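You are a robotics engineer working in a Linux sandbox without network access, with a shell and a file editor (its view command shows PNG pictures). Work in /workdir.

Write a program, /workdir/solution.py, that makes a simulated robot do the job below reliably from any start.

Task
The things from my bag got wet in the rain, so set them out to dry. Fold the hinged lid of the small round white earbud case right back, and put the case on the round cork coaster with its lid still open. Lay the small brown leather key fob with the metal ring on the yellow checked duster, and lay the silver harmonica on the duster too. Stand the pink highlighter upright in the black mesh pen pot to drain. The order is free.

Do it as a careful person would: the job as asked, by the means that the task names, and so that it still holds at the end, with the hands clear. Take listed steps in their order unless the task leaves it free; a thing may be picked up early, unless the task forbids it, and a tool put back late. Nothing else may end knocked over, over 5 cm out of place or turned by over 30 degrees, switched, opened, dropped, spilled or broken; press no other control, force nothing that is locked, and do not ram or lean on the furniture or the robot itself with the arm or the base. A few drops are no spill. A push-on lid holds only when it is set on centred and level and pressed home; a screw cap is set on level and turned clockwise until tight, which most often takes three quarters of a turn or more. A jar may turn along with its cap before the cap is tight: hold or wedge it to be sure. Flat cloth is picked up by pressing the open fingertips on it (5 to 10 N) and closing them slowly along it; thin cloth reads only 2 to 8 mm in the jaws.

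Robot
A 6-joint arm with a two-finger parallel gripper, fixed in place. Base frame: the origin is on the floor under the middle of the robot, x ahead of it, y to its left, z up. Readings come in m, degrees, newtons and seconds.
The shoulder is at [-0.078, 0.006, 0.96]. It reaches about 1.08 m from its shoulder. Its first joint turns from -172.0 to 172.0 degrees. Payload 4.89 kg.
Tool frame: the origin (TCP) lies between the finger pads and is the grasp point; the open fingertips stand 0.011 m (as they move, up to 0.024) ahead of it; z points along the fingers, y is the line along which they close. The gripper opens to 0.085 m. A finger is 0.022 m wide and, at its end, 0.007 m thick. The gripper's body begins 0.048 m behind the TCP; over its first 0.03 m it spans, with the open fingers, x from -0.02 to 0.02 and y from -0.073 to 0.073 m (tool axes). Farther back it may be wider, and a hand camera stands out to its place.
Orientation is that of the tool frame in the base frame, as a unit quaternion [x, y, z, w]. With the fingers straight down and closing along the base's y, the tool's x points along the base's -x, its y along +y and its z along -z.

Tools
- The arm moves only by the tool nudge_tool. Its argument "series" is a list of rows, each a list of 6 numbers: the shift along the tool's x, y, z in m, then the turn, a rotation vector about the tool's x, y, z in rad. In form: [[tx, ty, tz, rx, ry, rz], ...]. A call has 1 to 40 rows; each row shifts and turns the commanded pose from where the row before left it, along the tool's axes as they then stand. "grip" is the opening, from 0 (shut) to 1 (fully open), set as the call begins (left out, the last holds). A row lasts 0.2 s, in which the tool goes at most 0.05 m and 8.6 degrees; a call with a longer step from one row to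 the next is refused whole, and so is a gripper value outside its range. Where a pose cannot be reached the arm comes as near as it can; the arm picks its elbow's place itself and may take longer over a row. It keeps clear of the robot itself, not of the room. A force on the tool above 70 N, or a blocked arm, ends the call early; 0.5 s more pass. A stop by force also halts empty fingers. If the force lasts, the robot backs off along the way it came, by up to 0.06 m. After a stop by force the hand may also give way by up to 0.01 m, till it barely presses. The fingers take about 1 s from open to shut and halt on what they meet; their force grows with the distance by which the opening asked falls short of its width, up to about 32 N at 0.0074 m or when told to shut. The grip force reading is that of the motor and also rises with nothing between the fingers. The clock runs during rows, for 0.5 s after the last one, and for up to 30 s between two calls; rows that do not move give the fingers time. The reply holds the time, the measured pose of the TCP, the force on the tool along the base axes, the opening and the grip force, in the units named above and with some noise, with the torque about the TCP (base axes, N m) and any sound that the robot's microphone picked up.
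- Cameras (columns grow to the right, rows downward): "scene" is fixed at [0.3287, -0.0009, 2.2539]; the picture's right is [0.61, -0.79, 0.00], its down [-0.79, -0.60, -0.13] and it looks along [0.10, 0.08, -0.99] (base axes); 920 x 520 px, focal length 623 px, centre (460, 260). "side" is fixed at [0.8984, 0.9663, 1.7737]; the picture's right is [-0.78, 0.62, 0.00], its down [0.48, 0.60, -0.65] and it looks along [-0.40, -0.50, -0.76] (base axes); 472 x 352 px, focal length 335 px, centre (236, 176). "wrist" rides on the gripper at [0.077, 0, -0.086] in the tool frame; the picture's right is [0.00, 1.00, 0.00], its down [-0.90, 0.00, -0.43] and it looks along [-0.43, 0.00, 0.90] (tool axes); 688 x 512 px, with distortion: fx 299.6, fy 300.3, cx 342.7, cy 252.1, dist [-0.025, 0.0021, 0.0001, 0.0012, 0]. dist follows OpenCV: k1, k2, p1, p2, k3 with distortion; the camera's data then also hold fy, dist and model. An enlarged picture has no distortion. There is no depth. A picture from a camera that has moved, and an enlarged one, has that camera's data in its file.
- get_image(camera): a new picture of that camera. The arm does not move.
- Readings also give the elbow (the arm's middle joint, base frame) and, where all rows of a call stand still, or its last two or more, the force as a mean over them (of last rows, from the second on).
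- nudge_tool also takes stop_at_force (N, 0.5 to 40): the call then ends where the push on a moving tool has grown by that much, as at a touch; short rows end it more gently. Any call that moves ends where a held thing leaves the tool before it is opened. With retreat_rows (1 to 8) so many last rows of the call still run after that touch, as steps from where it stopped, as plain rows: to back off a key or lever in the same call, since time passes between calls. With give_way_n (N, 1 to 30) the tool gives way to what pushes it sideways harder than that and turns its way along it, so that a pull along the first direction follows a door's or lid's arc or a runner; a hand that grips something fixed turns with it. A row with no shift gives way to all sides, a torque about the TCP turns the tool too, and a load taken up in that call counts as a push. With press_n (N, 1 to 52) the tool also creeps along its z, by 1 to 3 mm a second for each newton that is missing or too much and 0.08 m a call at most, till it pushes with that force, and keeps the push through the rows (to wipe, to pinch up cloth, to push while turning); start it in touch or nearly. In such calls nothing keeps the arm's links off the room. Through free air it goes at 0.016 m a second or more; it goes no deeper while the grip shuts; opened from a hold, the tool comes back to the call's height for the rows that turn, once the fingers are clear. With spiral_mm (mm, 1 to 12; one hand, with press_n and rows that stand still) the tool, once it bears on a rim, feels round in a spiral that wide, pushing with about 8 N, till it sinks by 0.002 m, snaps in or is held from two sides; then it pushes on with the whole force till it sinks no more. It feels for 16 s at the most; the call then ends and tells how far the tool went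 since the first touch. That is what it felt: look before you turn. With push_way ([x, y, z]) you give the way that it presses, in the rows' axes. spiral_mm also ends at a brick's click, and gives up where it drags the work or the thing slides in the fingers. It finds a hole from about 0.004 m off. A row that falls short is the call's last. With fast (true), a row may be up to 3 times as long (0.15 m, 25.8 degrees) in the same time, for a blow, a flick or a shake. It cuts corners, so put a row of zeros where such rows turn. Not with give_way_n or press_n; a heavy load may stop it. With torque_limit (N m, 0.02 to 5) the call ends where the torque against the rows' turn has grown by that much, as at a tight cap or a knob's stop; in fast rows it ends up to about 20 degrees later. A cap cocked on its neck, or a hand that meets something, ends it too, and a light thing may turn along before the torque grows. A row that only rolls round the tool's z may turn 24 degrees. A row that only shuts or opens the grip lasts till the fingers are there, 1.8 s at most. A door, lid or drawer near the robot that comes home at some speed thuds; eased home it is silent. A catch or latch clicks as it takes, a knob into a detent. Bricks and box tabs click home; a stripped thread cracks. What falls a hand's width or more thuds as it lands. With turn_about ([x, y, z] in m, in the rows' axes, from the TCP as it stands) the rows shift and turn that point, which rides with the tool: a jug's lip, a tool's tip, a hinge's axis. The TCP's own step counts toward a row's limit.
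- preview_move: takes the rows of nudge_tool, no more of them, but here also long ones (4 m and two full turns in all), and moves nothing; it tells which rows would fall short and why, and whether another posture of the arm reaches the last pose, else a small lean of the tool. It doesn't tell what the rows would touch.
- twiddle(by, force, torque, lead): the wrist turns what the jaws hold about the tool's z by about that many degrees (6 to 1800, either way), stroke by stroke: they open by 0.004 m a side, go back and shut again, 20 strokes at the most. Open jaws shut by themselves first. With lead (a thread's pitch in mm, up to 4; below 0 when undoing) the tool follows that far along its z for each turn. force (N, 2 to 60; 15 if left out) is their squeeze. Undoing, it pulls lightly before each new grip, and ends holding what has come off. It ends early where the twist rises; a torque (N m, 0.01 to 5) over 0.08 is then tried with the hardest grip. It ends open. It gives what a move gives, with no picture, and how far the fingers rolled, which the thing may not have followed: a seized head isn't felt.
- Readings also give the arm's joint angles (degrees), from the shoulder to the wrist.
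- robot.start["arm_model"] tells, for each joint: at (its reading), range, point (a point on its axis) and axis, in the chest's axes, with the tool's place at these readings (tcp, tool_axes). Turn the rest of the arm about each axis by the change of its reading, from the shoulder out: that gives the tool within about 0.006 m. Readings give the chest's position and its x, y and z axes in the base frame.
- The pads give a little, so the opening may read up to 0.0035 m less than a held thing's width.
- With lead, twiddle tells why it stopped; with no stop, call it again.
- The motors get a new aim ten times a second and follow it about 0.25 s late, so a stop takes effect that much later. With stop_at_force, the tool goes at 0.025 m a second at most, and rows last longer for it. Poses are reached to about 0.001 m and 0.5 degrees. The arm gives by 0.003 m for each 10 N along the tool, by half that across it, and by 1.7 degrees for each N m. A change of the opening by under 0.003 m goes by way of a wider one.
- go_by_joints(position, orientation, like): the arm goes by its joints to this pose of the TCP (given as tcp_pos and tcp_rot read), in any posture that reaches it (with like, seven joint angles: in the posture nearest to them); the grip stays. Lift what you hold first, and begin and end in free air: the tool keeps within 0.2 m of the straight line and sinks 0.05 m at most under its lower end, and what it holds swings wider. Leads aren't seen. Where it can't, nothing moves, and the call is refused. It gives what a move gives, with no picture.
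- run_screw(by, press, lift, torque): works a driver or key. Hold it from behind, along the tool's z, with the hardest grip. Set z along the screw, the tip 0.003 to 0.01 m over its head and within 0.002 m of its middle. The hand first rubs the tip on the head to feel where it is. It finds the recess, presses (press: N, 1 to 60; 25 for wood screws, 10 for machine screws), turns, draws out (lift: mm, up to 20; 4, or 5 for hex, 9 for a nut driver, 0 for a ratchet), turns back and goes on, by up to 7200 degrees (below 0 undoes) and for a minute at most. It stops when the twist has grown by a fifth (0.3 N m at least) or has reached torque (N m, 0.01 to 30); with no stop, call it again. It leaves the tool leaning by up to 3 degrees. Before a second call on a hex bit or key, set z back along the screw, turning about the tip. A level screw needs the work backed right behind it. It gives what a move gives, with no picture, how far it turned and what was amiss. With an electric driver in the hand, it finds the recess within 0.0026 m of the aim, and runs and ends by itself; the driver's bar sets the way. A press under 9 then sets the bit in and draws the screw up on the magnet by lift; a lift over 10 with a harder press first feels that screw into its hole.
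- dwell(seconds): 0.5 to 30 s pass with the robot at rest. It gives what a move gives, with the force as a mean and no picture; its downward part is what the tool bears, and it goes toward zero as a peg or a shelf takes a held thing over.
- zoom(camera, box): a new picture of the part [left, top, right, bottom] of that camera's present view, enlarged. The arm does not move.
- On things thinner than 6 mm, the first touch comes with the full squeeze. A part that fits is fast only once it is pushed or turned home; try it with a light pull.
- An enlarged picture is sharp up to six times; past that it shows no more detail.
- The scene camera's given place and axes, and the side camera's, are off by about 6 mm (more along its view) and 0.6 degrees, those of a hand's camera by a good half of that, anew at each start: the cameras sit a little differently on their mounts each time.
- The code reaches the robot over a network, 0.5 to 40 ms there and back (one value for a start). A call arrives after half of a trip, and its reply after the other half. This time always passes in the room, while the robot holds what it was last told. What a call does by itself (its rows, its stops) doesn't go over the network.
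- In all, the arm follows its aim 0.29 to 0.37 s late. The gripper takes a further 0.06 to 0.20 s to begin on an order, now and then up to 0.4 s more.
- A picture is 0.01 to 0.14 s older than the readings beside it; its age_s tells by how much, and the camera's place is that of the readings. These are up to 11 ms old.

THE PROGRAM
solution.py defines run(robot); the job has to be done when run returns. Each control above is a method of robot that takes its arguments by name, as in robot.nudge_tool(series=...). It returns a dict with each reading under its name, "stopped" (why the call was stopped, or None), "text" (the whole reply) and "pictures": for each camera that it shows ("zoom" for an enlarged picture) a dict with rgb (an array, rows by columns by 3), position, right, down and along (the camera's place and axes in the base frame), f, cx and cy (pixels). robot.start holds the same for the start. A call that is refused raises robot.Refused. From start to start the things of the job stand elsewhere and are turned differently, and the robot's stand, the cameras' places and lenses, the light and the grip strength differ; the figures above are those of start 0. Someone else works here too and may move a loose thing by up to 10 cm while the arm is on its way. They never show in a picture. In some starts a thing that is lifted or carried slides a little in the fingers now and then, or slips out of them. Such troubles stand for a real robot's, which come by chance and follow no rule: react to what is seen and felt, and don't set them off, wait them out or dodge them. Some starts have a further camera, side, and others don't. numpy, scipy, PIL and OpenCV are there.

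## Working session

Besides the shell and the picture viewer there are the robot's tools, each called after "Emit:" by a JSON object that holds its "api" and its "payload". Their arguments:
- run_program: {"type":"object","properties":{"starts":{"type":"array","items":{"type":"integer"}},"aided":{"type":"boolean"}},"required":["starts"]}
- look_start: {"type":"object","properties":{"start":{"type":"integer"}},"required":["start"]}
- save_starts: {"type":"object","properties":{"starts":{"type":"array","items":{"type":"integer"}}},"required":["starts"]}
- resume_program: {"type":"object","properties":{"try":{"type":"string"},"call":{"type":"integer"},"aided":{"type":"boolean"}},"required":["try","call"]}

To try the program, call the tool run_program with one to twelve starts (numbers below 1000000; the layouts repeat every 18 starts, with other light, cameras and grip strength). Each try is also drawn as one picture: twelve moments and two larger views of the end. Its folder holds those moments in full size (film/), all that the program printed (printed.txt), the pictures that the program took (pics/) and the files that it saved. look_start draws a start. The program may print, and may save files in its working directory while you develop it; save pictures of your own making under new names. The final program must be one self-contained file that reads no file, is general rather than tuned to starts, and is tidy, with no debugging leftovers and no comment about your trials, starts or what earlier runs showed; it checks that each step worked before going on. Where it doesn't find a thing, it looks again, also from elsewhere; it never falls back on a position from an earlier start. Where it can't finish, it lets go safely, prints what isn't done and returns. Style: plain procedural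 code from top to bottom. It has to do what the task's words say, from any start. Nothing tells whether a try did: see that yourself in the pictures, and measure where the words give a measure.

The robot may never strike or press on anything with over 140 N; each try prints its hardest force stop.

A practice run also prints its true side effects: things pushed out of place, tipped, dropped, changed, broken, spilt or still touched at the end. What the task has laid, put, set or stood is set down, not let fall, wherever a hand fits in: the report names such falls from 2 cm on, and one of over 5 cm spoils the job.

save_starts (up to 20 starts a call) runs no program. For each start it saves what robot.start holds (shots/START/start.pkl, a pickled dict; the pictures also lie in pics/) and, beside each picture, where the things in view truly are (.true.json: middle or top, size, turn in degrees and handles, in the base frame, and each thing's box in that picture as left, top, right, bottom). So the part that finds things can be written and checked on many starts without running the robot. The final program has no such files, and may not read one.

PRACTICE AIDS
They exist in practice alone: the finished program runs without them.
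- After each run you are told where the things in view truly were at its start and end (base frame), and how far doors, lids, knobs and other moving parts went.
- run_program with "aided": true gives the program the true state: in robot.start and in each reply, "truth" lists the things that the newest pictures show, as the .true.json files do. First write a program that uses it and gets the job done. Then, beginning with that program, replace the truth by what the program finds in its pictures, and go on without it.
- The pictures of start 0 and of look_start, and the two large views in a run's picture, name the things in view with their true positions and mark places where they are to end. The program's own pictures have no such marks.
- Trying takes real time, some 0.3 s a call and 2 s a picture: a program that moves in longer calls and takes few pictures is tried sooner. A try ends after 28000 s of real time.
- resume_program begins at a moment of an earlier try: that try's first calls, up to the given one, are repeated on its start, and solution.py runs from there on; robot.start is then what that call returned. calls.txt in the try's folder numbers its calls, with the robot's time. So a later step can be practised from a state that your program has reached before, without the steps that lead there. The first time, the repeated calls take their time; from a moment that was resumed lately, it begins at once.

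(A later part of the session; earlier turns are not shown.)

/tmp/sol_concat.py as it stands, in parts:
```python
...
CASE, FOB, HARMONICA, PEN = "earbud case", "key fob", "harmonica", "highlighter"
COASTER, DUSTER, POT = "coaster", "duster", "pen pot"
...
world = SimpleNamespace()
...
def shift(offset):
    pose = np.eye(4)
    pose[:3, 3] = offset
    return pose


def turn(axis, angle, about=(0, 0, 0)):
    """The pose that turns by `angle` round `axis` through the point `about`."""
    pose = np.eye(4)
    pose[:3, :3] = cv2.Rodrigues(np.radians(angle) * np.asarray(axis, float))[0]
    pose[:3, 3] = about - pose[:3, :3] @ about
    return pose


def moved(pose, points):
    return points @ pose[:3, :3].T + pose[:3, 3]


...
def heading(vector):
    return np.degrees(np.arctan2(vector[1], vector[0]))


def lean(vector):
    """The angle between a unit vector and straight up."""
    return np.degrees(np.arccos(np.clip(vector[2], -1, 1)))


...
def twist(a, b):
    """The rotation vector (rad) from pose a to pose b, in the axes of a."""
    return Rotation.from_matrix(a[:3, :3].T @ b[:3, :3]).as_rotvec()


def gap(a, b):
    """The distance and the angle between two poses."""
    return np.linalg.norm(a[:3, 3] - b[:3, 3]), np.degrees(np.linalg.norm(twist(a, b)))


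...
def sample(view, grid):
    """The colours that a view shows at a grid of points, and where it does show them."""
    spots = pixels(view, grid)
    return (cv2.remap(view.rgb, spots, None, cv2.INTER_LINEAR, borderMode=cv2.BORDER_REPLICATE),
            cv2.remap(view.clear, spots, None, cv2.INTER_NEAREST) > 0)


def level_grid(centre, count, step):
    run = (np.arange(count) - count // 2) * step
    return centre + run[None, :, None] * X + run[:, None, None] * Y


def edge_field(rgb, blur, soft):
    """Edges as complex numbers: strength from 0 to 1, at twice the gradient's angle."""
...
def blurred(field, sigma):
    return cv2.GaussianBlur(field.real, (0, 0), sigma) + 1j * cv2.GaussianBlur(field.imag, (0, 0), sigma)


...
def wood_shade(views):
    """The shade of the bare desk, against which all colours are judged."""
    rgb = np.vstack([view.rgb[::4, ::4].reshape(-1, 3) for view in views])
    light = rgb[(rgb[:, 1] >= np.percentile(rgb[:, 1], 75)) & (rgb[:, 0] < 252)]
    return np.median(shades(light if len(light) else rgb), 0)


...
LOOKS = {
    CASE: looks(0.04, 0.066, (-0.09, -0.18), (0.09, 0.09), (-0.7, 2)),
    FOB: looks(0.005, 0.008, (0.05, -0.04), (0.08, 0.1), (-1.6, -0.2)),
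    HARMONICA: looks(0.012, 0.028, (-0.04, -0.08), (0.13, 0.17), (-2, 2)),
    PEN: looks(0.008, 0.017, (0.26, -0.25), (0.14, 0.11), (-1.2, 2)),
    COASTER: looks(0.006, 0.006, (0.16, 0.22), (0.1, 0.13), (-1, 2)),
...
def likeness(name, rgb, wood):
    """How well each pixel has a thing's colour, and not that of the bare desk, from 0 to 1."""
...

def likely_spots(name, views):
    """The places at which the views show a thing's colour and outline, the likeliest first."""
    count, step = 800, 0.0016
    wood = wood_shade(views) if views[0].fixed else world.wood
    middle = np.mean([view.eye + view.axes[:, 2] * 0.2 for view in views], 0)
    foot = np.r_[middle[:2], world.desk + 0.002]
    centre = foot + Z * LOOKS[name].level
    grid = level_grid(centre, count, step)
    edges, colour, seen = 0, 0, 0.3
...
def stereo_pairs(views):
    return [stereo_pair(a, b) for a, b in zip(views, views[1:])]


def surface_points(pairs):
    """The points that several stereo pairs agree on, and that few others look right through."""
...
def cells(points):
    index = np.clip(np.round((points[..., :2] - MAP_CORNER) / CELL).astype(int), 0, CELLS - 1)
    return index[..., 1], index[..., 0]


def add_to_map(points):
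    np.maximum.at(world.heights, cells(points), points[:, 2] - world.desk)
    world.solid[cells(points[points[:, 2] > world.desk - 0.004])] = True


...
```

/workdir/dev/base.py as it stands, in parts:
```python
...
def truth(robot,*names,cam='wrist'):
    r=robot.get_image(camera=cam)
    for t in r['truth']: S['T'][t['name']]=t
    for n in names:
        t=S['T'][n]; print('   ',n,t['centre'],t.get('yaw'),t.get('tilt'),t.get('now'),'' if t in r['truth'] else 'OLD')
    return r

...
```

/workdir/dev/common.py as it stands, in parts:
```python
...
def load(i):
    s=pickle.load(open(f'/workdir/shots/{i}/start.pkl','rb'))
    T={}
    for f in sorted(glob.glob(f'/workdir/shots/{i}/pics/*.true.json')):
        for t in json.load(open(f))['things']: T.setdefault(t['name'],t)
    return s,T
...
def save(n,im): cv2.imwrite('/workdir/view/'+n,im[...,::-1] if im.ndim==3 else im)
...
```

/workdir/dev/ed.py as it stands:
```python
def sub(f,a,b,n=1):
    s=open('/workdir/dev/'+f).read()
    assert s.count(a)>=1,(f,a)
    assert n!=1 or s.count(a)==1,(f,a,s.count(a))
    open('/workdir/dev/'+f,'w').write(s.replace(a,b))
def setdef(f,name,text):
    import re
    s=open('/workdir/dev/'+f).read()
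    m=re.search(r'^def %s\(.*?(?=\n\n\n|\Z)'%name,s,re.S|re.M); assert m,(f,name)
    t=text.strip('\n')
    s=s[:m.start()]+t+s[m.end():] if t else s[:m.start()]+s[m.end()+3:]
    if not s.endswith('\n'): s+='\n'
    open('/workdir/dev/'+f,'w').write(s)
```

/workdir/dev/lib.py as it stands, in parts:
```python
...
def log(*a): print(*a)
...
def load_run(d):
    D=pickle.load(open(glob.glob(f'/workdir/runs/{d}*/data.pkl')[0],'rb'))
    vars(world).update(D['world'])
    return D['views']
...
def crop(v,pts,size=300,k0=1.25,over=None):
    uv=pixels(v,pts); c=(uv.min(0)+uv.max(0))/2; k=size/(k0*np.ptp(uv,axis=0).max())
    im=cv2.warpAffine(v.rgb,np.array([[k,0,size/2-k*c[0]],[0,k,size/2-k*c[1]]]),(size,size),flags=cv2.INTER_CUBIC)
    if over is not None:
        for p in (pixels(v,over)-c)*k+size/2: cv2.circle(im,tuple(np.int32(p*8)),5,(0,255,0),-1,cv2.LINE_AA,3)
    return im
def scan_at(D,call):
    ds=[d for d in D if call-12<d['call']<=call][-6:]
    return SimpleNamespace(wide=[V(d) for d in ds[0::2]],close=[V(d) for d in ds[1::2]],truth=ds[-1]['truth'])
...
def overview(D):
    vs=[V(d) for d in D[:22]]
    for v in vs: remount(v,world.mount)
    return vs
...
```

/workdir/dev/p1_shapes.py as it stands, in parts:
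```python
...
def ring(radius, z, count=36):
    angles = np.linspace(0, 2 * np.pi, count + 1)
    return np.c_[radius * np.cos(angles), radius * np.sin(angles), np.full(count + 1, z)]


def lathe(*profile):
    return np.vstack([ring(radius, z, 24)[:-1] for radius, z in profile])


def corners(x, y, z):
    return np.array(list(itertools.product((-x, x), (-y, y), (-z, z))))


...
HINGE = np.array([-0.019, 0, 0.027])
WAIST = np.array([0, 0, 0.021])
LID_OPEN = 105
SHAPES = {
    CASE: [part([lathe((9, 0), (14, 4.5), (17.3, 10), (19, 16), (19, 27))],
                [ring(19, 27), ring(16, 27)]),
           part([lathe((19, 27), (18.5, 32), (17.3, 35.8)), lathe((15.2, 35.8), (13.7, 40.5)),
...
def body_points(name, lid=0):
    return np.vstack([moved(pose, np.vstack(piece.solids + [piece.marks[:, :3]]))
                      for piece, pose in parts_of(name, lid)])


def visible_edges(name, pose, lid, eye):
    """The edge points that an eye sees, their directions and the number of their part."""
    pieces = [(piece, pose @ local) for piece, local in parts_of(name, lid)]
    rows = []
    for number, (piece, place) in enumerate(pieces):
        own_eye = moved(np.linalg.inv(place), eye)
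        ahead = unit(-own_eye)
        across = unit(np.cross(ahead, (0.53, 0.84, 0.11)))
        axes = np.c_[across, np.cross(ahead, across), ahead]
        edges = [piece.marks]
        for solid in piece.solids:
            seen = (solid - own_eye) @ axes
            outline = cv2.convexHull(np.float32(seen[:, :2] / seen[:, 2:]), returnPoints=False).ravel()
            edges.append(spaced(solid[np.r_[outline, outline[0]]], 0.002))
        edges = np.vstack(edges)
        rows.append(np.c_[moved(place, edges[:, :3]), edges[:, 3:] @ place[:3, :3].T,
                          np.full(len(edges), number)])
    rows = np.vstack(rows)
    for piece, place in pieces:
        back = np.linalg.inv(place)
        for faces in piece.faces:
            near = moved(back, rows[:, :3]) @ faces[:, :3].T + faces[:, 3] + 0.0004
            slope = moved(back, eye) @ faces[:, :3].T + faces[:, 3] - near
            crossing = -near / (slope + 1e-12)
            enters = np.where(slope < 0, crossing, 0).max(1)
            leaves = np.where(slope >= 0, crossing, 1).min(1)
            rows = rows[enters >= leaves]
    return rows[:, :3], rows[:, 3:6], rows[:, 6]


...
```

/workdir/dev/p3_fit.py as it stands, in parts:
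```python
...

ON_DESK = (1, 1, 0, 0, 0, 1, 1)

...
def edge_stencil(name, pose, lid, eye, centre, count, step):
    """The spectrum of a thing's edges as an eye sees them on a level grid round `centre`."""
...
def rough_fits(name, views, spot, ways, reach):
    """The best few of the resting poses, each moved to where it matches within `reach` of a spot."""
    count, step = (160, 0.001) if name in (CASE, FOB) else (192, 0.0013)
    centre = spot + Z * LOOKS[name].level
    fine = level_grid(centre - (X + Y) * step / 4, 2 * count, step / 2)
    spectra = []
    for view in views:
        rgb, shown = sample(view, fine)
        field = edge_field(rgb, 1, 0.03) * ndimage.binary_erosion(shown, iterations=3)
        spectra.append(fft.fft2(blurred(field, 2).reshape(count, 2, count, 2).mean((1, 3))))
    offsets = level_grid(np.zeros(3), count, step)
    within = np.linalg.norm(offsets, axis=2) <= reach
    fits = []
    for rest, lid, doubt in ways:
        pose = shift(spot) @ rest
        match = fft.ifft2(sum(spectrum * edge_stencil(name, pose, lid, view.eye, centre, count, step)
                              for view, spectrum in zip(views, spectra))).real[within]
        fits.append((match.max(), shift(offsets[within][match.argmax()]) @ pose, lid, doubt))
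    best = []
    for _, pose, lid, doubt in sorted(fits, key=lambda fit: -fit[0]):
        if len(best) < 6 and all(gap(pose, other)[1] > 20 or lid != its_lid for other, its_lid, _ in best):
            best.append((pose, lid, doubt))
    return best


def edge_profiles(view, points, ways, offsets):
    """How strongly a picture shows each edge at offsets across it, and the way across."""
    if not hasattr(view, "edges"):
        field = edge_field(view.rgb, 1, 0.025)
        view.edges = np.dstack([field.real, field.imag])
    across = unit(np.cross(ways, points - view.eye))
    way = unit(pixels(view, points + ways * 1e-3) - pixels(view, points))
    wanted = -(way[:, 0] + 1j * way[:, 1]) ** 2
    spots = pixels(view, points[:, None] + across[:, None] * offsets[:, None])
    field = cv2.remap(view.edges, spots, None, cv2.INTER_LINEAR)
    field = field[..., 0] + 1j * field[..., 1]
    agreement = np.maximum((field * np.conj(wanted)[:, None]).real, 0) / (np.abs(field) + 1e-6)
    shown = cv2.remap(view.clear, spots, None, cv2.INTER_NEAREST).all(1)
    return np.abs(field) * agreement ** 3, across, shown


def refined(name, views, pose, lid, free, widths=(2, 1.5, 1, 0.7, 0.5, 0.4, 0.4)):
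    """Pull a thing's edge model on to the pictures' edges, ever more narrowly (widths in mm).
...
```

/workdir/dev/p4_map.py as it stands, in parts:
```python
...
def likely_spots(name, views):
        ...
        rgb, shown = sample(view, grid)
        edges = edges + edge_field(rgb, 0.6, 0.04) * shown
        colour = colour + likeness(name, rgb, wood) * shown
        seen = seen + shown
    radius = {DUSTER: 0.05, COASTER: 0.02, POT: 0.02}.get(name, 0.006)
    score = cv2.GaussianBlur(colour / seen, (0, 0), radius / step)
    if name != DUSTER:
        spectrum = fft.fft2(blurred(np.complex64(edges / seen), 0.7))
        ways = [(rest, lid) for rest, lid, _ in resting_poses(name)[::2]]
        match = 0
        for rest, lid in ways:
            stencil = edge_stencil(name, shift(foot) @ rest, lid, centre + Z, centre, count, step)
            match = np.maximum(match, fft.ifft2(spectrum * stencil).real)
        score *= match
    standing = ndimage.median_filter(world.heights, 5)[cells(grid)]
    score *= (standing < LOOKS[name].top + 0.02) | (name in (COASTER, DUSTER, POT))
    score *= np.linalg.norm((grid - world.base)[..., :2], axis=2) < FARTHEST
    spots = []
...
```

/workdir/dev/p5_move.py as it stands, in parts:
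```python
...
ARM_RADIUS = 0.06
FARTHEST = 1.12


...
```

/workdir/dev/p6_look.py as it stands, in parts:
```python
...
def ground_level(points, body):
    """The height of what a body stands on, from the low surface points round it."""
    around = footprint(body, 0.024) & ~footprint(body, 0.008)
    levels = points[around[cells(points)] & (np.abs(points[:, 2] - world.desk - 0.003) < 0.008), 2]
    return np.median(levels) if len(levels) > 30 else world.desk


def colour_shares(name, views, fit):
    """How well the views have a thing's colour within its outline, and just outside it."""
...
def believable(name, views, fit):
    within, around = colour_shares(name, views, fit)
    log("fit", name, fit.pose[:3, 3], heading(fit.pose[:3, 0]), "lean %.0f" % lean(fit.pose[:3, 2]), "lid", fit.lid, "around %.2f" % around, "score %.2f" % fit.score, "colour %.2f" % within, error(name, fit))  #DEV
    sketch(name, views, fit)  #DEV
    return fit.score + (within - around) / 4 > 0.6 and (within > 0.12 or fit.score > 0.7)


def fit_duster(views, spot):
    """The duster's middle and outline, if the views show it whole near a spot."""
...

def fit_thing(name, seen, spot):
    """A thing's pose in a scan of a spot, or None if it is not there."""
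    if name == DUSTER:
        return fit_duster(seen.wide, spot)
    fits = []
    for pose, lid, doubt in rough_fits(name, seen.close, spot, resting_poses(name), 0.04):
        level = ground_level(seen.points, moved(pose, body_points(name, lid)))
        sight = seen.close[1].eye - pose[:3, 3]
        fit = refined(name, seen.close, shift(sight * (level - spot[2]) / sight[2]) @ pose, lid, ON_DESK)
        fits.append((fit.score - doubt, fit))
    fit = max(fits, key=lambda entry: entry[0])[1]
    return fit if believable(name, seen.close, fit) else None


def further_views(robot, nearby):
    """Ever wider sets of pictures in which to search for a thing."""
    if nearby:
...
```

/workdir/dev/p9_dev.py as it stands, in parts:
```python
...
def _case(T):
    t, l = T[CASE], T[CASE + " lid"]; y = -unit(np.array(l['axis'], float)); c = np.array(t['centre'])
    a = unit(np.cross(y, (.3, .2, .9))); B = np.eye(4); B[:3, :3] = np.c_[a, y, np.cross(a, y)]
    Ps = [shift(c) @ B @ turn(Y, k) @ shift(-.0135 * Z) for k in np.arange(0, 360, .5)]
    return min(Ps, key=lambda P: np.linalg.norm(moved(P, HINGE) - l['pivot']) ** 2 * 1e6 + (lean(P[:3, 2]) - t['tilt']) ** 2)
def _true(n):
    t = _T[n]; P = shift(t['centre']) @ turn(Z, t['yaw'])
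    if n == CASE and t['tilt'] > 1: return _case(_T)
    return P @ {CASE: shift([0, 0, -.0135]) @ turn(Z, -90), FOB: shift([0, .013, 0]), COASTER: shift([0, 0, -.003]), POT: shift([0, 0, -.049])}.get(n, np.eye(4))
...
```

```bash
cd /workdir/dev && python3 - <<'E'
import json,glob
for s in range(18):
    for f in glob.glob(f'/workdir/shots/{s}/pics/*scene*.true.json'):
        T=json.load(open(f)); T=T if isinstance(T,list) else T.get('things',T)
        print(s,[(t.get('now'),t.get('range')) for t in T if 'lid' in t['name']],end='; ')
        if s==0: print([t for t in T if 'case' in t['name']])
E
cat > e1.py <<'E'
from ed import *
setdef('p3_fit.py','resting_poses','''
def resting_poses(name, fallen=False):
    """The ways in which a thing may rest on the level z = 0: (poses at all headings, lid's angle, doubt)."""
    if name == CASE and fallen:
        kinds = [(turn(-Y, tilt), lid, 0.03) for tilt, lid in ((50, LID_OPEN), (58, LID_OPEN), (64, 80))]
        kinds += [(turn(-Y, 72) @ turn(Z, side), 20, 0.03) for side in np.arange(22.5, 360, 45)]
    elif name == CASE:
        kinds = [(np.eye(4), lid, 0) for lid in (10, 30, 55, 80, LID_OPEN)]
    else:
        kinds = [(turn(X, roll), 0, 0.06 * (roll > 0)) for roll in {FOB: (0, 180), HARMONICA: (0, 90)}.get(name, (0,))]
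    yaws = {CASE: range(0, 360, 10), FOB: range(0, 360, 6), HARMONICA: range(0, 180, 3),
            PEN: range(0, 360, 3)}.get(name, (0,))
    ways = []
    for attitude, lid, doubt in kinds:
        lowest = moved(attitude, body_points(name, lid))[:, 2].min() * (name != POT)
        rest = shift(-np.r_[middle_of(name, attitude)[:2], lowest]) @ attitude
        ways.append(([turn(Z, yaw) @ rest for yaw in yaws], lid, doubt))
    return ways
''')
s=open('p3_fit.py').read()
a=s.index('    fits = []\n    for rest, lid, doubt in ways:'); b=s.index('def edge_profiles')
s=s[:a]+'''    best = []
    for rests, lid, doubt in ways:
        fits = []
        for pose in shift(spot) @ rests:
            match = fft.ifft2(sum(spectrum * edge_stencil(name, pose, lid, view.eye, centre, count, step)
                                  for view, spectrum in zip(views, spectra))).real[within]
            fits.append((match.max(), shift(offsets[within][match.argmax()]) @ pose, lid, doubt))
        for _ in range(2 if name == CASE else 3):
            if fits:
                best.append(max(fits, key=lambda fit: fit[0]))
                fits = [fit for fit in fits if gap(fit[1], best[-1][1])[1] > 25]
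    return [fit[1:] for fit in sorted(best, key=lambda fit: -fit[0])[:12]]


'''+s[b:]
s=s.replace('''        ways = [(rest, lid) for rest, lid, _ in resting_poses(name)[::2]]
''','''        ways = [(rest, lid) for rests, lid, _ in resting_poses(name) for rest in rests[::3 if name == CASE else 2]]
''')
open('p3_fit.py','w').write(s)
sub('p1_shapes.py','def visible_edges(','''def middle_of(name, pose):
    return moved(pose, WAIST * (name == CASE))


def visible_edges(''')
setdef('p6_look.py','fit_thing','''
def fit_thing(name, seen, spot):
    """A thing's pose in a scan of a spot, or None if it is not there."""
    if name == DUSTER:
        return fit_duster(seen.wide, spot)
    fits = []
    for fallen in (False, True) if name == CASE else (False,):
        for pose, lid, doubt in rough_fits(name, seen.close, spot, resting_poses(name, fallen), 0.04):
            level = ground_level(seen.points, moved(pose, body_points(name, lid)))
            sight = seen.close[1].eye - pose[:3, 3]
            pose = shift(sight * (level - spot[2]) / sight[2]) @ pose
            fit = refined(name, seen.close, pose, lid, ANYHOW if fallen else ON_DESK)
            fits.append((fit.score - doubt, fit))
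    fit = max(fits, key=lambda entry: entry[0])[1]
    return fit if believable(name, seen.close, fit) else None
''')
sub('p3_fit.py','ON_DESK = (1, 1, 0, 0, 0, 1, 1)','ON_DESK, ANYHOW = (1, 1, 0, 0, 0, 1, 1), (1,) * 7')
E
python3 e1.py
cat >> lib.py <<'E'
exec(open('/workdir/dev/p9_dev.py').read().split('def _true(')[0].split('flush=True)')[1])
def with_points(s):
    s.points=surface_points(stereo_pairs(s.wide+s.wide[:1])); return s
E
cat > t2.py <<'E'
from lib import *
import lib
lib.log=lambda *a:None
ims=[]
for run,calls in (('010_start40',None),('007_start36',[355]),('007_start39',[402]),('007_start40',[356]),('007_start38',[742])):
    D=load_run(run)
    for c in calls or [d['call'] for d in D if d.get('tag')=='drop']:
        s=with_points(scan_at(D,c)); T=s.truth; P=_case(T); t0=time.time()
        spot=np.r_[T[CASE]['centre'][:2],world.desk+.002]
        got=[]; lib.sketch=lambda n,v,f:got.append(f)
        ok=fit_thing(CASE,s,spot); f=got[0]
        print(run,c,'tilt',T[CASE]['tilt'],'lid',T[CASE+' lid']['now'],'| ok',bool(ok),'%.2f lean %.0f lid %.0f'%(f.score,lean(f.pose[:3,2]),f.lid),np.round(1000*(moved(f.pose,WAIST)-moved(P,WAIST)),1),np.degrees(twist(P,f.pose)).round(),'col %.2f %.2f'%colour_shares(CASE,s.close,f),'%.1fs'%(time.time()-t0))
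        v=s.close[1]; e=visible_edges(CASE,f.pose,f.lid,v.eye)[0]; ims.append(crop(v,e,220,over=e))
save(tile(ims,6),'/tmp/a.png') if 0 else None
cv2.imwrite('/tmp/a.png',np.vstack([np.hstack(ims[i:i+6]) for i in range(0,18,6)])[...,::-1])
E
python3 t2.py
```

```text
0 [(29.7, None)]; [{'name': 'earbud case lid', 'centre': [0.311, 0.912, 0.796], 'handles': [[0.313, 0.93, 0.802]], 'moves': 'turns', 'axis': [0.99, -0.1, 0.0], 'pivot': [0.31, 0.899, 0.78], 'now': 29.7, 'shut_open': [0.0, 105.0], 'box': [143, 104, 160, 120]}, {'name': 'earbud case', 'centre': [0.312, 0.918, 0.767], 'size': [0.038, 0.038, 0.027], 'yaw': 174.0, 'tilt': 0, 'foot_top_z': [0.753, 0.78], 'box': [149, 106, 163, 121]}]
1 [(29.7, None)]; 2 [(29.7, None)]; 3 [(29.7, None)]; 4 [(29.7, None)]; 5 [(29.7, None)]; 6 [(29.7, None)]; 7 [(29.7, None)]; 8 [(29.7, None)]; 9 [(29.7, None)]; 10 [(29.7, None)]; 11 [(29.7, None)]; 12 [(29.7, None)]; 13 [(29.7, None)]; 14 [(29.7, None)]; 15 [(29.7, None)]; 16 [(29.7, None)]; 17 [(29.7, None)]; Traceback (most recent call last):
  File "/workdir/dev/t2.py", line 8, in <module>
    s=with_points(scan_at(D,c)); T=s.truth; P=_case(T); t0=time.time()
                                              ^^^^^
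NameError: name '_case' is not defined
```

View /tmp/a.png

```text
The path /tmp/a.png does not exist. Please provide a valid path.
```

```bash
cd /workdir/dev && sed -i 's/_case(T); t0/lib._case(T); t0/' t2.py && echo "true_case=_case" >> lib.py && python3 t2.py
```

```text
010_start40 20 tilt 70 lid 15.1 | ok True 0.74 lean 70 lid 14 [-0.3  0.1 -1.1] [ 1.  1. -9.] col 0.55 0.01 8.9s
010_start40 48 tilt 0 lid 11.8 | ok True 0.80 lean 0 lid 12 [-0.4 -0.3 -0.1] [-0.  0. -1.] col 0.61 0.01 10.3s
010_start40 84 tilt 78 lid 34.1 | ok True 0.56 lean 79 lid 30 [-1.4  0.   0.4] [  1.  -1. -17.] col 0.38 0.01 9.4s
010_start40 125 tilt 70 lid 17.8 | ok True 0.74 lean 70 lid 17 [-0.1 -0.  -1.4] [-0. -1.  7.] col 0.52 0.01 11.1s
010_start40 153 tilt 0 lid 15.2 | ok True 0.81 lean 0 lid 16 [-0.5 -0.3 -0.5] [ 0. -0. -3.] col 0.61 0.01 11.4s
010_start40 190 tilt 0 lid 37.1 | ok True 0.77 lean 0 lid 38 [-0.7 -0.7 -0.5] [-0.  0. -0.] col 0.57 0.01 11.7s
010_start40 218 tilt 0 lid 37.0 | ok True 0.78 lean 0 lid 37 [ 0.1 -0.1 -0.5] [-0.  0. -1.] col 0.59 0.01 12.0s
010_start40 246 tilt 78 lid 33.3 | ok True 0.54 lean 58 lid 51 [ 3.6  1.4 -8. ] [-4. 20.  4.] col 0.33 0.01 18.7s
010_start40 288 tilt 0 lid 30.9 | ok True 0.78 lean 0 lid 31 [-1.3  0.1 -0.5] [0. 0. 1.] col 0.61 0.01 10.7s
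010_start40 316 tilt 70 lid 25.3 | ok True 0.66 lean 73 lid 24 [-0.3 -0.9 -0.8] [ 2. -2. -2.] col 0.38 0.01 13.2s
010_start40 358 tilt 70 lid -0.0 | ok True 0.67 lean 71 lid 0 [-0.9  0.4  0.1] [ 0.  2. 47.] col 0.57 0.01 13.1s
010_start40 386 tilt 70 lid -0.0 | ok True 0.71 lean 72 lid 0 [-0.5  0.1 -0.7] [1. 1. 8.] col 0.54 0.01 9.7s
010_start40 423 tilt 70 lid -0.0 | ok True 0.67 lean 71 lid 0 [ 0.1 -0.   0.3] [ -1.   1. -50.] col 0.59 0.01 14.7s
010_start40 451 tilt 0 lid -0.0 | ok True 0.82 lean 0 lid 0 [-1.1 -0.4 -0.1] [ -0.   0. -31.] col 0.60 0.01 11.3s
007_start36 355 tilt 58 lid 104.4 | ok True 0.82 lean 58 lid 102 [-0.   0.3  0.7] [-0. -1.  0.] col 0.61 0.00 10.0s
007_start39 402 tilt 57 lid 104.9 | ok True 0.80 lean 57 lid 103 [-1.4 -0.6  0.4] [ 0. -1. -0.] col 0.33 0.00 8.3s
007_start40 356 tilt 57 lid 104.9 | ok True 0.80 lean 58 lid 106 [-1.2 -0.   0. ] [ 0. -1.  0.] col 0.63 0.00 7.1s
007_start38 742 tilt 0 lid 105.0 | ok True 0.81 lean 0 lid 105 [ 1.5 -0.4 -0.4] [-0.  0. -0.] col 0.22 0.00 8.2s
```

View /tmp/a.png

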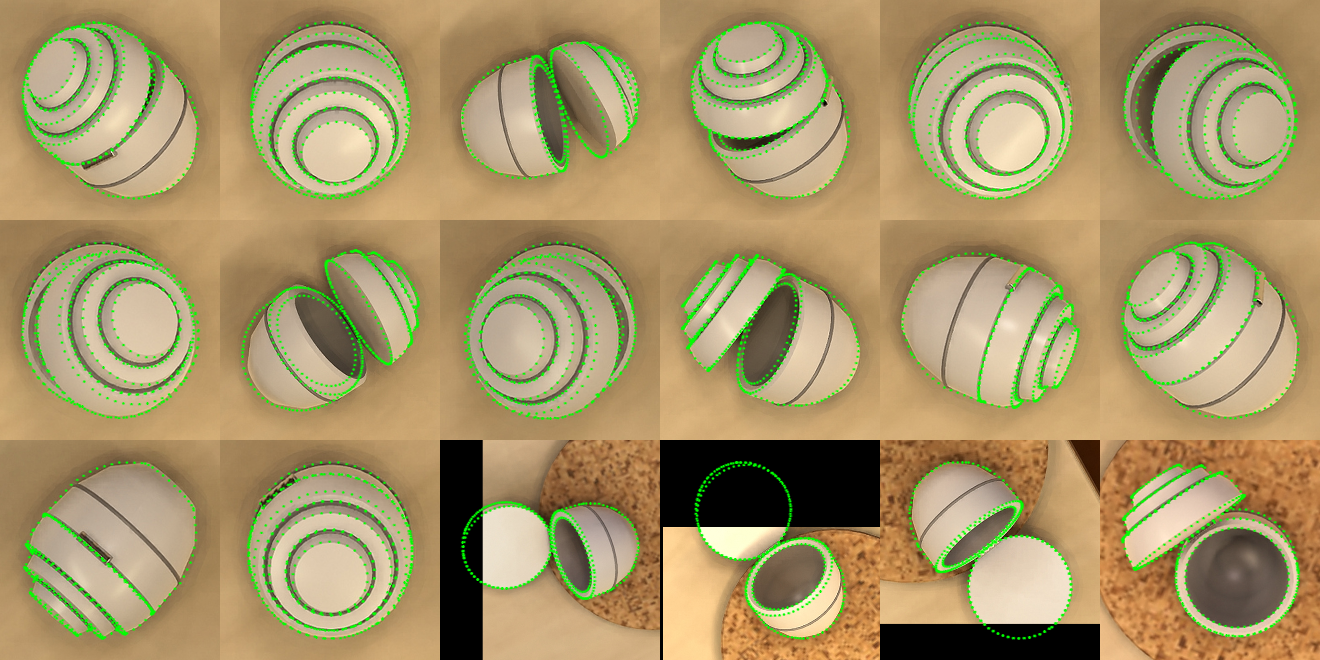

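```bash
cd /workdir/dev && cat > t3.py <<'E'
from lib import *
D=load_run('010_start40')
rows=[]
for c in (20,84,125,246,316,358,386,423):
    s=scan_at(D,c); P=true_case(s.truth); lid=s.truth[CASE+' lid']['now']
    f=refined(CASE,s.close,P,lid,(1,1,1,0,0,0,0),(1,.7,.5,.4)); print(c,round(f.score,2),(f.pose-P)[:3,3]*1000)
    z=np.linspace(0,30,151); r=np.interp(z,[0,4.5,10,16,27],[9,14,17.3,19,19]); a=np.radians(np.linspace(0,360,600))
    g=np.stack([r[:,None]*np.cos(a),r[:,None]*np.sin(a),z[:,None]+0*a],-1)/1000
    im=sample(s.close[1],moved(f.pose,g))[0].copy(); im[::25,::8]=(0,255,0); rows.append(im)
cv2.imwrite('/tmp/a.png',np.hstack([np.vstack(rows[:4]),np.vstack(rows[4:])])[...,::-1])
E
python3 t3.py
```

```text
20 0.73 [-0.2836  0.2212 -1.7653]
84 0.67 [-1.0013  0.1996 -1.4173]
125 0.73 [-0.2672 -0.0234 -1.6576]
246 0.67 [-0.7688  0.505  -1.4463]
316 0.66 [-0.37  -0.945 -0.622]
358 0.65 [-0.7721  0.5663 -0.3874]
386 0.69 [-0.2646  0.1187 -1.2165]
423 0.68 [ 0.1405  0.1371 -0.1171]
```

View /tmp/a.png

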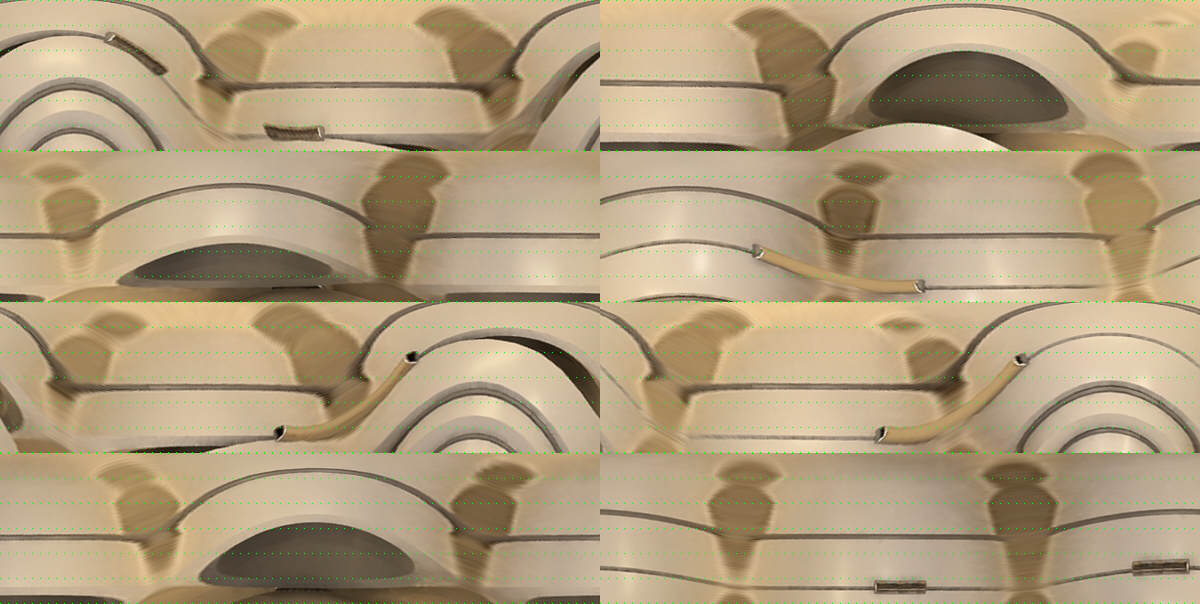

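```bash
cd /workdir/dev && cat > e1.py <<'E'
from ed import *
sub('p1_shapes.py','''[lathe((9, 0), (14, 4.5), (17.3, 10), (19, 16), (19, 27))],
                [ring(19, 27), ring(16, 27)]),''','''[lathe((9, 0), (14, 4.5), (17.3, 10), (19, 16), (19, 27)), corners(1.1, 5.3, 1.1) + HINGE * 1000],
                [ring(19, 27), ring(16, 27), ring(19, 17.6)]),''')
sub('p3_fit.py','''kinds += [(turn(-Y, 72) @ turn(Z, side), 20, 0.03) for side in np.arange(22.5, 360, 45)]''','''kinds += [(turn(-Y, 75) @ turn(Z, side), lid, 0.03) for side in np.arange(22.5, 360, 45) for lid in (8, 30)]''')
sub('p6_look.py','''            fits.append((fit.score - doubt, fit))
    fit = max(fits, key=lambda entry: entry[0])[1]
''','''            fits.append((fit.score - doubt, fit))
        fit = max(fits, key=lambda entry: entry[0])[1]
        if fit.score > 0.72:
            break
''')
E
python3 e1.py; python3 t2.py
```

```text
010_start40 20 tilt 70 lid 15.1 | ok True 0.74 lean 70 lid 14 [-0.3  0.2 -1.2] [ 1.  0. -8.] col 0.55 0.01 9.4s
010_start40 48 tilt 0 lid 11.8 | ok True 0.80 lean 0 lid 12 [-0.4 -0.2 -0.1] [-0.  0. -0.] col 0.61 0.01 2.7s
010_start40 84 tilt 78 lid 34.1 | ok True 0.67 lean 79 lid 34 [-0.9  0.3 -1.3] [ 0. -1. -0.] col 0.38 0.01 9.4s
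010_start40 125 tilt 70 lid 17.8 | ok True 0.74 lean 70 lid 17 [-0.1 -0.  -1.5] [-0. -1.  8.] col 0.52 0.01 9.1s
010_start40 153 tilt 0 lid 15.2 | ok True 0.80 lean 0 lid 16 [-0.6 -0.3 -0.1] [ 0. -0. -3.] col 0.61 0.01 2.7s
010_start40 190 tilt 0 lid 37.1 | ok True 0.77 lean 0 lid 38 [-0.7 -0.6 -0.5] [-0.  0. -0.] col 0.57 0.01 2.8s
010_start40 218 tilt 0 lid 37.0 | ok True 0.79 lean 0 lid 37 [ 0.1 -0.1 -0.5] [-0.  0. -0.] col 0.59 0.01 2.8s
010_start40 246 tilt 78 lid 33.3 | ok True 0.67 lean 78 lid 33 [-0.8  0.4 -1.5] [-1.  0.  0.] col 0.35 0.01 10.5s
010_start40 288 tilt 0 lid 30.9 | ok True 0.78 lean 0 lid 31 [-1.3  0.1 -0.5] [0. 0. 0.] col 0.61 0.01 2.9s
010_start40 316 tilt 70 lid 25.3 | ok True 0.68 lean 70 lid 26 [-0.4 -0.6 -0.7] [ 1. -0. -0.] col 0.38 0.01 13.7s
010_start40 358 tilt 70 lid -0.0 | ok True 0.67 lean 72 lid 0 [-0.7  0.2 -0.1] [-1.  2. -3.] col 0.56 0.01 15.9s
010_start40 386 tilt 70 lid -0.0 | ok True 0.71 lean 71 lid 0 [-0.6  0.4 -1. ] [ 2.  1. 99.] col 0.54 0.01 16.1s
010_start40 423 tilt 70 lid -0.0 | ok True 0.68 lean 71 lid 1 [-0.1  0.  -0.1] [  -0.    0. -171.] col 0.58 0.01 11.8s
010_start40 451 tilt 0 lid -0.0 | ok True 0.82 lean 0 lid 0 [-1.  -0.4 -0.1] [ -0.   0. -31.] col 0.59 0.01 3.4s
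007_start36 355 tilt 58 lid 104.4 | ok True 0.81 lean 58 lid 102 [-0.1  0.4  0.5] [-0. -0.  0.] col 0.61 0.00 11.3s
007_start39 402 tilt 57 lid 104.9 | ok True 0.80 lean 57 lid 103 [-1.4 -0.6  0.3] [ 0. -1. -0.] col 0.33 0.00 11.5s
007_start40 356 tilt 57 lid 104.9 | ok True 0.81 lean 58 lid 107 [-1.2 -0.1  0.2] [ 0. -1.  0.] col 0.63 0.00 11.6s
007_start38 742 tilt 0 lid 105.0 | ok True 0.81 lean 0 lid 105 [ 1.5 -0.4 -0.4] [-0.  0. -0.] col 0.22 0.00 3.0s
```

```bash
cd /workdir/dev && ls ../runs/*/data.pkl && cat > e1.py <<'E'
from ed import *
setdef('p3_fit.py','likely_spots','''
def mosaic(views, grid, measure):
    """A measure of the pictures on a grid, as a mean over the views that show each point."""
    total, seen = 0, 0.3
    for view in views:
        rgb, shown = sample(view, grid)
        total, seen = total + measure(rgb) * shown, seen + shown
    return total / seen


def likely_spots(name, views):
    """The places at which the views show a thing's colour and outline, the likeliest first."""
    count, step = 800, 0.0016
    wood = wood_shade(views) if views[0].fixed else world.wood
    middle = np.mean([view.eye + view.axes[:, 2] * 0.2 for view in views], 0)
    foot = np.r_[middle[:2], world.desk + 0.002]
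    grid, level = level_grid(foot, count, step), Z * LOOKS[name].level
    # The pot's colour is that of its floor, which shows through the mesh.
    colour = mosaic(views, grid + level * (name != POT), lambda rgb: likeness(name, rgb, wood))
    radius = {DUSTER: 0.05, COASTER: 0.02, POT: 0.015}.get(name, 0.006)
    score = cv2.GaussianBlur(colour, (0, 0), radius / step)
    if name != DUSTER:
        edges = mosaic(views, grid + level, lambda rgb: edge_field(rgb, 0.6, 0.04))
        spectrum = fft.fft2(blurred(np.complex64(edges), 0.7))
        match = 0
        for rests, lid, _ in resting_poses(name):
            for pose in shift(foot) @ rests[::3 if name == CASE else 2]:
                stencil = edge_stencil(name, pose, lid, foot + Z, foot + level, count, step)
                match = np.maximum(match, fft.ifft2(spectrum * stencil).real)
        score *= match * (1.05 - cv2.GaussianBlur(colour, (0, 0), (0.03 + radius) / step))
    standing = ndimage.median_filter(world.heights, 5)[cells(grid)]
    if name not in (COASTER, DUSTER, POT):
        score /= 1 + (np.maximum(standing - LOOKS[name].top, 0) / 0.012) ** 2
    score *= in_work_area(grid)
    spots = []
    while len(spots) < 4 and score.max() > (0.3 if name == DUSTER else 0.03):
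        spots.append(grid[np.unravel_index(score.argmax(), score.shape)].copy())
        log("spot", name, spots[-1], score.max())  #DEV
        score[np.linalg.norm(grid - spots[-1], axis=2) < 0.04 + 2 * radius] = 0
    return spots
''')
sub('p5_move.py','''FARTHEST = 1.12
''','''

def in_work_area(points):
    """Whether points lie in the part of the desk that the arm can work on."""
    offset = np.moveaxis(points - world.base, -1, 0)
    return (np.abs(np.hypot(offset[0], offset[1]) - 0.72) < 0.38) & (np.abs(heading(offset) - 50) < 58)
''')
E
python3 e1.py; cat > t4.py <<'E'
from lib import *
import lib
for run in sys.argv[1:]:
    D=load_run(run); vs=overview(D); T={}
    for d in D[:31]: T.update(d['truth'])
    world.heights[:]=0; add_to_map(surface_points(stereo_pairs(vs[:10])+stereo_pairs(vs[10:])))
    for n in LOOKS:
        got=[]; lib.log=lambda *a:got.append(a); t0=time.time()
        likely_spots(n,vs)
        print(run,'%12s'%n,' '.join(('*' if np.linalg.norm(g[2][:2]-T[n]['centre'][:2])<.025 else '')+'%.3f'%g[3] for g in got),'r %.2f b %.0f'%(np.linalg.norm((T[n]['centre']-world.base)[:2]),heading(T[n]['centre']-world.base)),'%.0fs'%(time.time()-t0))
E
(python3 t4.py 007_start36 007_start37 007_start38 > /tmp/o1 &  python3 t4.py 007_start39 007_start40 007_start41 > /tmp/o2; wait); cat /tmp/o1 /tmp/o2 | sort -k2,3 -s
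```

```text
../runs/006_start34/data.pkl
../runs/007_start36/data.pkl
../runs/007_start37/data.pkl
../runs/007_start38/data.pkl
../runs/007_start39/data.pkl
../runs/007_start40/data.pkl
../runs/007_start41/data.pkl
../runs/008_start40/data.pkl
../runs/009_start40/data.pkl
../runs/010_start40/data.pkl
../runs/011_start40/data.pkl
../runs/012_start40/data.pklTraceback (most recent call last):
  File "/workdir/dev/e1.py", line 2, in <module>
    setdef('p3_fit.py','likely_spots','''
    ~~~~~~^^^^^^^^^^^^^^^^^^^^^^^^^^^^^^^
    def mosaic(views, grid, measure):
    ^^^^^^^^^^^^^^^^^^^^^^^^^^^^^^^^^
    ...<37 lines>...
        return spots
        ^^^^^^^^^^^^
    ''')
    ^^^^
  File "/workdir/dev/ed.py", line 9, in setdef
    m=re.search(r'^def %s\(.*?(?=\n\n\n|\Z)'%name,s,re.S|re.M); assert m,(f,name)
                                                                       ^
AssertionError: ('p3_fit.py', 'likely_spots')
Traceback (most recent call last):
  File "/workdir/dev/t4.py", line 9, in <module>
    likely_spots(n,vs)
    ~~~~~~~~~~~~^^^^^^
  File "sol", line 474, in likely_spots
  File "sol", line 369, in edge_stencil
  File "sol", line 159, in visible_edges
  File "sol", line 45, in moved
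    return cv2.resize(c[340:590, 340:580][::-1,:,::-1], None, fx=1.6, fy=1.6, interpolation=cv2.INTER_NEAREST)
           ^^^^^^^^^^^^^^^^^^^^^^^^^^^^^^^^^^^^^
ValueError: operands could not be broadcast together with shapes (4,3) (3,4) 
Traceback (most recent call last):
  File "/workdir/dev/t4.py", line 9, in <module>
    likely_spots(n,vs)
    ~~~~~~~~~~~~^^^^^^
  File "sol", line 474, in likely_spots
  File "sol", line 369, in edge_stencil
  File "sol", line 159, in visible_edges
  File "sol", line 45, in moved
    return cv2.resize(c[340:590, 340:580][::-1,:,::-1], None, fx=1.6, fy=1.6, interpolation=cv2.INTER_NEAREST)
           ^^^^^^^^^^^^^^^^^^^^^^^^^^^^^^^^^^^^^
ValueError: operands could not be broadcast together with shapes (4,3) (3,4) 
```

```bash
cd /workdir/dev && sed -i "s/setdef('p3_fit.py','likely_spots'/setdef('p4_map.py','likely_spots'/" e1.py && python3 e1.py && (python3 t4.py 007_start36 007_start37 007_start38 > /tmp/o1 &  python3 t4.py 007_start39 007_start40 007_start41 > /tmp/o2; wait); cat /tmp/o1 /tmp/o2 | sort -k2,2 -s; python3 - <<'E'
import json,glob,numpy as np,collections
R=collections.defaultdict(list)
for s in range(18):
    for f in glob.glob(f'/workdir/shots/{s}/pics/*.true.json'):
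        T=json.load(open(f)); T=T if isinstance(T,list) else T.get('things',T)
        for t in T:
            if 'centre' in t: R[t['name']].append((np.hypot(*t['centre'][:2]),np.degrees(np.arctan2(t['centre'][1],t['centre'][0]))))
for k,v in R.items(): print(k,len(v),np.min(v,0).round(2),np.max(v,0).round(2))
E
```

```text
007_start36       duster *0.894 0.324 0.303 r 0.48 b 35 3s
007_start37       duster *0.892 0.306 r 0.43 b 24 2s
007_start38       duster *0.858 0.315 0.301 r 0.52 b 32 2s
007_start39       duster *0.850 0.309 0.308 r 0.52 b 32 4s
007_start40       duster *0.887 0.334 0.309 0.303 r 0.48 b 35 2s
007_start41       duster *0.847 0.314 0.302 r 0.48 b 35 2s
007_start36      coaster *0.314 0.034 0.034 0.033 r 0.60 b 61 7s
007_start37      coaster *0.320 0.034 r 0.49 b 46 5s
007_start38      coaster *0.286 0.049 0.048 0.044 r 0.60 b 51 5s
007_start39      coaster *0.267 0.039 0.036 0.034 r 0.66 b 50 7s
007_start40      coaster *0.274 0.038 0.037 r 0.56 b 59 5s
007_start41      coaster *0.258 0.043 0.038 0.036 r 0.63 b 56 6s
007_start36      key fob *0.177 0.079 0.077 0.072 r 0.93 b 61 7s
007_start37      key fob *0.125 0.103 0.092 0.088 r 0.95 b 63 6s
007_start38      key fob *0.128 0.092 0.077 0.067 r 0.84 b 65 6s
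007_start39      key fob *0.125 0.068 0.062 0.059 r 0.98 b 73 7s
007_start40      key fob *0.172 0.082 0.069 0.067 r 0.81 b 72 7s
007_start41      key fob *0.133 0.077 0.066 0.065 r 0.76 b 81 6s
007_start36      pen pot *0.276 0.046 0.046 0.043 r 0.74 b 47 7s
007_start37      pen pot *0.264 0.082 0.062 0.040 r 0.67 b 44 4s
007_start38      pen pot *0.240 0.056 0.051 0.050 r 0.70 b 43 5s
007_start39      pen pot *0.205 0.052 0.047 0.041 r 0.86 b 49 7s
007_start40      pen pot *0.251 0.047 0.043 0.040 r 0.85 b 43 5s
007_start41      pen pot *0.225 0.044 0.044 0.043 r 0.68 b 48 6s
007_start36    harmonica *0.259 0.136 0.113 0.104 r 0.60 b 51 9s
007_start37    harmonica *0.196 0.124 0.117 0.108 r 0.75 b 38 7s
007_start38    harmonica *0.222 0.120 0.115 0.112 r 0.87 b 42 6s
007_start39    harmonica *0.201 0.121 0.107 0.099 r 0.88 b 37 8s
007_start40    harmonica *0.234 0.128 0.109 0.107 r 0.80 b 52 6s
007_start41    harmonica *0.173 0.132 0.108 0.104 r 0.80 b 42 6s
007_start36  earbud case *0.272 0.137 0.128 0.109 r 0.95 b 75 5s
007_start37  earbud case *0.265 0.134 0.117 0.103 r 0.67 b 78 8s
007_start38  earbud case *0.281 0.111 0.100 0.099 r 0.80 b 70 6s
007_start39  earbud case *0.144 0.083 0.075 0.075 r 0.75 b 79 6s
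007_start40  earbud case *0.234 0.120 0.107 0.095 r 0.79 b 83 8s
007_start41  earbud case *0.278 0.120 0.095 0.088 r 0.81 b 76 5s
007_start36  highlighter *0.164 0.039 r 0.74 b 59 9s
007_start37  highlighter *0.161 0.054 0.035 r 0.66 b 60 6s
007_start38  highlighter *0.156 0.042 r 0.75 b 53 6s
007_start39  highlighter *0.120 0.035 r 0.72 b 54 9s
007_start40  highlighter *0.178 0.074 r 0.74 b 59 6s
007_start41  highlighter *0.139 0.068 r 0.77 b 57 8s
earbud case lid 54 [ 0.68 62.13] [ 0.97 79.4 ]
earbud case 51 [ 0.68 62.15] [ 0.97 78.96]
coaster 54 [ 0.53 40.48] [ 0.77 57.28]
key fob 54 [ 0.72 57.95] [ 1.04 76.94]
duster 54 [ 0.48 21.29] [ 0.6 35.9]
harmonica 54 [ 0.64 33.97] [ 0.93 55.37]
highlighter 54 [ 0.65 42.81] [ 0.86 57.59]
pen pot 54 [ 0.68 33.29] [ 0.92 47.91]
right arrow key 9 [ 0.73 99.89] [  0.77 104.44]
down arrow key 9 [  0.74 101.28] [  0.77 105.87]
left arrow key 6 [  0.74 102.67] [  0.77 107.31]
up arrow key 6 [  0.75 101.1 ] [  0.79 105.57]
right Ctrl key 6 [  0.75 104.53] [  0.78 109.21]
PgDn key 3 [  0.78 103.49] [  0.78 103.49]
End key 3 [  0.79 104.83] [  0.79 104.83]
right shift key 3 [  0.77 109.1 ] [  0.77 109.1 ]
main fader 21 [ 0.67 19.34] [ 0.74 24.64]
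aa battery 27 [ 0.62 11.42] [ 0.71 18.38]
computer fader 18 [ 0.7  23.87] [ 0.76 29.13]
left charger spring 6 [0.65 6.19] [0.71 9.8 ]
right charger spring 9 [0.65 2.47] [0.7  6.57]
keyboard fader 15 [ 0.74 26.9 ] [ 0.78 32.1 ]
crumpled paper 12 [ 0.61 -1.23] [0.66 3.23]
battery charger 12 [0.67 3.97] [0.73 7.91]
microphone fader 9 [ 0.77 32.86] [ 0.81 34.89]
tumbler 6 [ 0.64 -8.13] [ 0.64 -8.13]
water jug 3 [ 0.78 -9.58] [ 0.78 -9.58]
remote back button 3 [ 0.81 76.73] [ 0.81 76.73]
remote menu button 3 [ 0.82 76.17] [ 0.82 76.17]
remote info button 3 [ 0.83 75.63] [ 0.83 75.63]
remote left button 3 [ 0.83 77.63] [ 0.83 77.63]
desk mat 3 [ 0.82 74.93] [ 0.82 74.93]
remote ok button 3 [ 0.84 77.08] [ 0.84 77.08]
remote right button 3 [ 0.85 76.52] [ 0.85 76.52]
remote volume down button 3 [ 0.84 78.57] [ 0.84 78.57]
```

```bash
cd /workdir/dev && for s in 36 37 38 39 40 41; do grep -h " cpu " ../runs/007_start$s/log.txt | sed 's/.*highlighter.: (\[/pen ([/' | cut -c1-60;  grep -A12 "place highlighter" ../runs/007_start$s/log.txt | grep -E "place high|inhand|down" | head -4| cut -c1-170; done; grep -h pink ../runs/007*/log.txt | tr '\n' ';'
```

```text
pen ([0.565, 0.549, 0.815], 90), 'earbud case': ([0.369, 0.5
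#276 386s place highlighter 0.7576 [0.5533,0.5634,0.8602] z [0.3535,-0.6123,-0.7072] x [-0.3536,0.6125,-0.707] [50.8,55.0,0.0,55.7,91.2,131.4,118.2]
#279 392s inhand arrived 0.0155 ERR [-0.0,-0.4,0.6] -27.4 tilt 90
#281 399s down True -0.001615 0.0155
#282 399s inhand down 0.0155 ERR [-0.6,-0.2,0.1] -35.9 tilt 90
pen ([0.394, 0.569, 0.758], 0), 'earbud case': ([0.197, 0.65
pen ([0.575, 0.478, 0.815], 90), 'earbud case': ([0.436, 0.4
#470 607s place highlighter 0.738 [0.5543,0.4717,0.8582] z [0.7923,0.2123,-0.572] x [-0.5525,-0.148,-0.8203] [39.3,41.8,0.0,114.7,209.1,109.7,14.5]
#473 613s inhand arrived 0.0167 ERR [-0.1,-0.2,1.2] 7.8 tilt 90
#475 618s down True 0.05212 0
pen ([0.621, 0.654, 0.815], 90), 'earbud case': ([0.474, 0.4
#323 452s place highlighter 0.7685 [0.629,0.6394,0.8592] z [-0.3528,0.611,-0.7087] x [0.3543,-0.6137,-0.7055] [27.5,55.8,0.0,58.9,112.2,45.2,-93.6]
#326 459s inhand arrived 0.0167 ERR [0.6,-0.8,0.3] 130.1 tilt 90
#328 466s down True -0.0002548 0.0167
#329 466s inhand down 0.0167 ERR [-0.1,-0.9,0.7] 108.1 tilt 90
pen ([0.678, 0.584, 0.815], 90), 'earbud case': ([0.345, 0.4
#277 383s place highlighter 0.7664 [0.6659,0.5953,0.8582] z [0.4977,-0.4977,-0.7104] x [-0.5023,0.5023,-0.7038] [47.0,63.4,0.0,43.9,105.4,134.7,92.7]
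#280 390s inhand arrived 0.0167 ERR [-0.2,0.0,0.4] -40.6 tilt 90
#282 398s down True -0.0004775 0.0167
#283 398s inhand down 0.0167 ERR [-0.3,-0.1,0.5] -84.6 tilt 90
pen ([0.513, 0.506, 0.815], 90), 'earbud case': ([0.405, 0.5
#347 512s place highlighter 0.7451 [0.4985,0.4913,0.8563] z [0.6411,0.6411,-0.422] x [-0.2984,-0.2984,-0.9066] [32.1,46.2,0.0,123.7,234.4,78.4,-5.5]
#350 519s inhand arrived 0.0154 ERR [0.3,-0.4,0.4] -2.1 tilt 90
#352 526s down True -0.001266 0.0154
#353 526s inhand down 0.0154 ERR [-0.3,0.1,0.1] 15.7 tilt 90
#299 416s pink 238 0;#692 920s pink 241 0;#502 642s pink 39 0;#1067 1339s pink 32 0;#288 410s pink 0 0;#346 481s pink 339 0;#775 1000s pink 330 0;#300 413s pink 413 0;#669 885s pink 413 0;#370 542s pink 16 0;
```

```bash
cd /workdir/dev && cat > t5.py <<'E'
from lib import *
ims=[]
for run,calls in (('007_start36',[299]),('007_start38',[502,1067]),('007_start39',[288,346]),('007_start40',[300]),('007_start41',[370])):
    D=load_run(run)
    for c in calls:
        s=scan_at(D,c); pot=s.close[0].things[POT]['pose'][:3,3]; out=[]
        for h in (.05,.06,.07,.08,.09,.1):
            grid=level_grid(pot+h*Z,140,.001); off=np.linalg.norm(grid-pot-h*Z,axis=2)
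            pink=np.all([likeness(PEN,sample(v,grid)[0],world.wood)>.3 for v in s.close],axis=0)
            out.append((int((pink&(off<.04)).sum()),int((pink&(off>.055)).sum())))
        print(run,c,out); ims.append(cv2.resize(s.close[1].rgb,(280,210)))
cv2.imwrite('/tmp/a.png',np.vstack([np.hstack(ims[:4]),np.hstack(ims[4:]+ims[:1])])[...,::-1])
E
python3 t5.py
```

```text
007_start36 299 [(337, 0), (397, 0), (413, 0), (378, 0), (313, 0), (231, 0)]
007_start38 502 [(5, 0), (0, 0), (0, 0), (0, 0), (6, 0), (38, 0)]
007_start38 1067 [(4, 0), (1, 0), (0, 0), (0, 0), (1, 0), (35, 0)]
007_start39 288 [(0, 0), (0, 0), (0, 0), (0, 0), (0, 0), (0, 0)]
007_start39 346 [(98, 0), (130, 0), (202, 0), (263, 0), (326, 0), (347, 0)]
007_start40 300 [(204, 0), (272, 0), (320, 0), (387, 0), (406, 0), (403, 0)]
007_start41 370 [(10, 0), (5, 0), (6, 0), (10, 0), (17, 0), (11, 0)]
```

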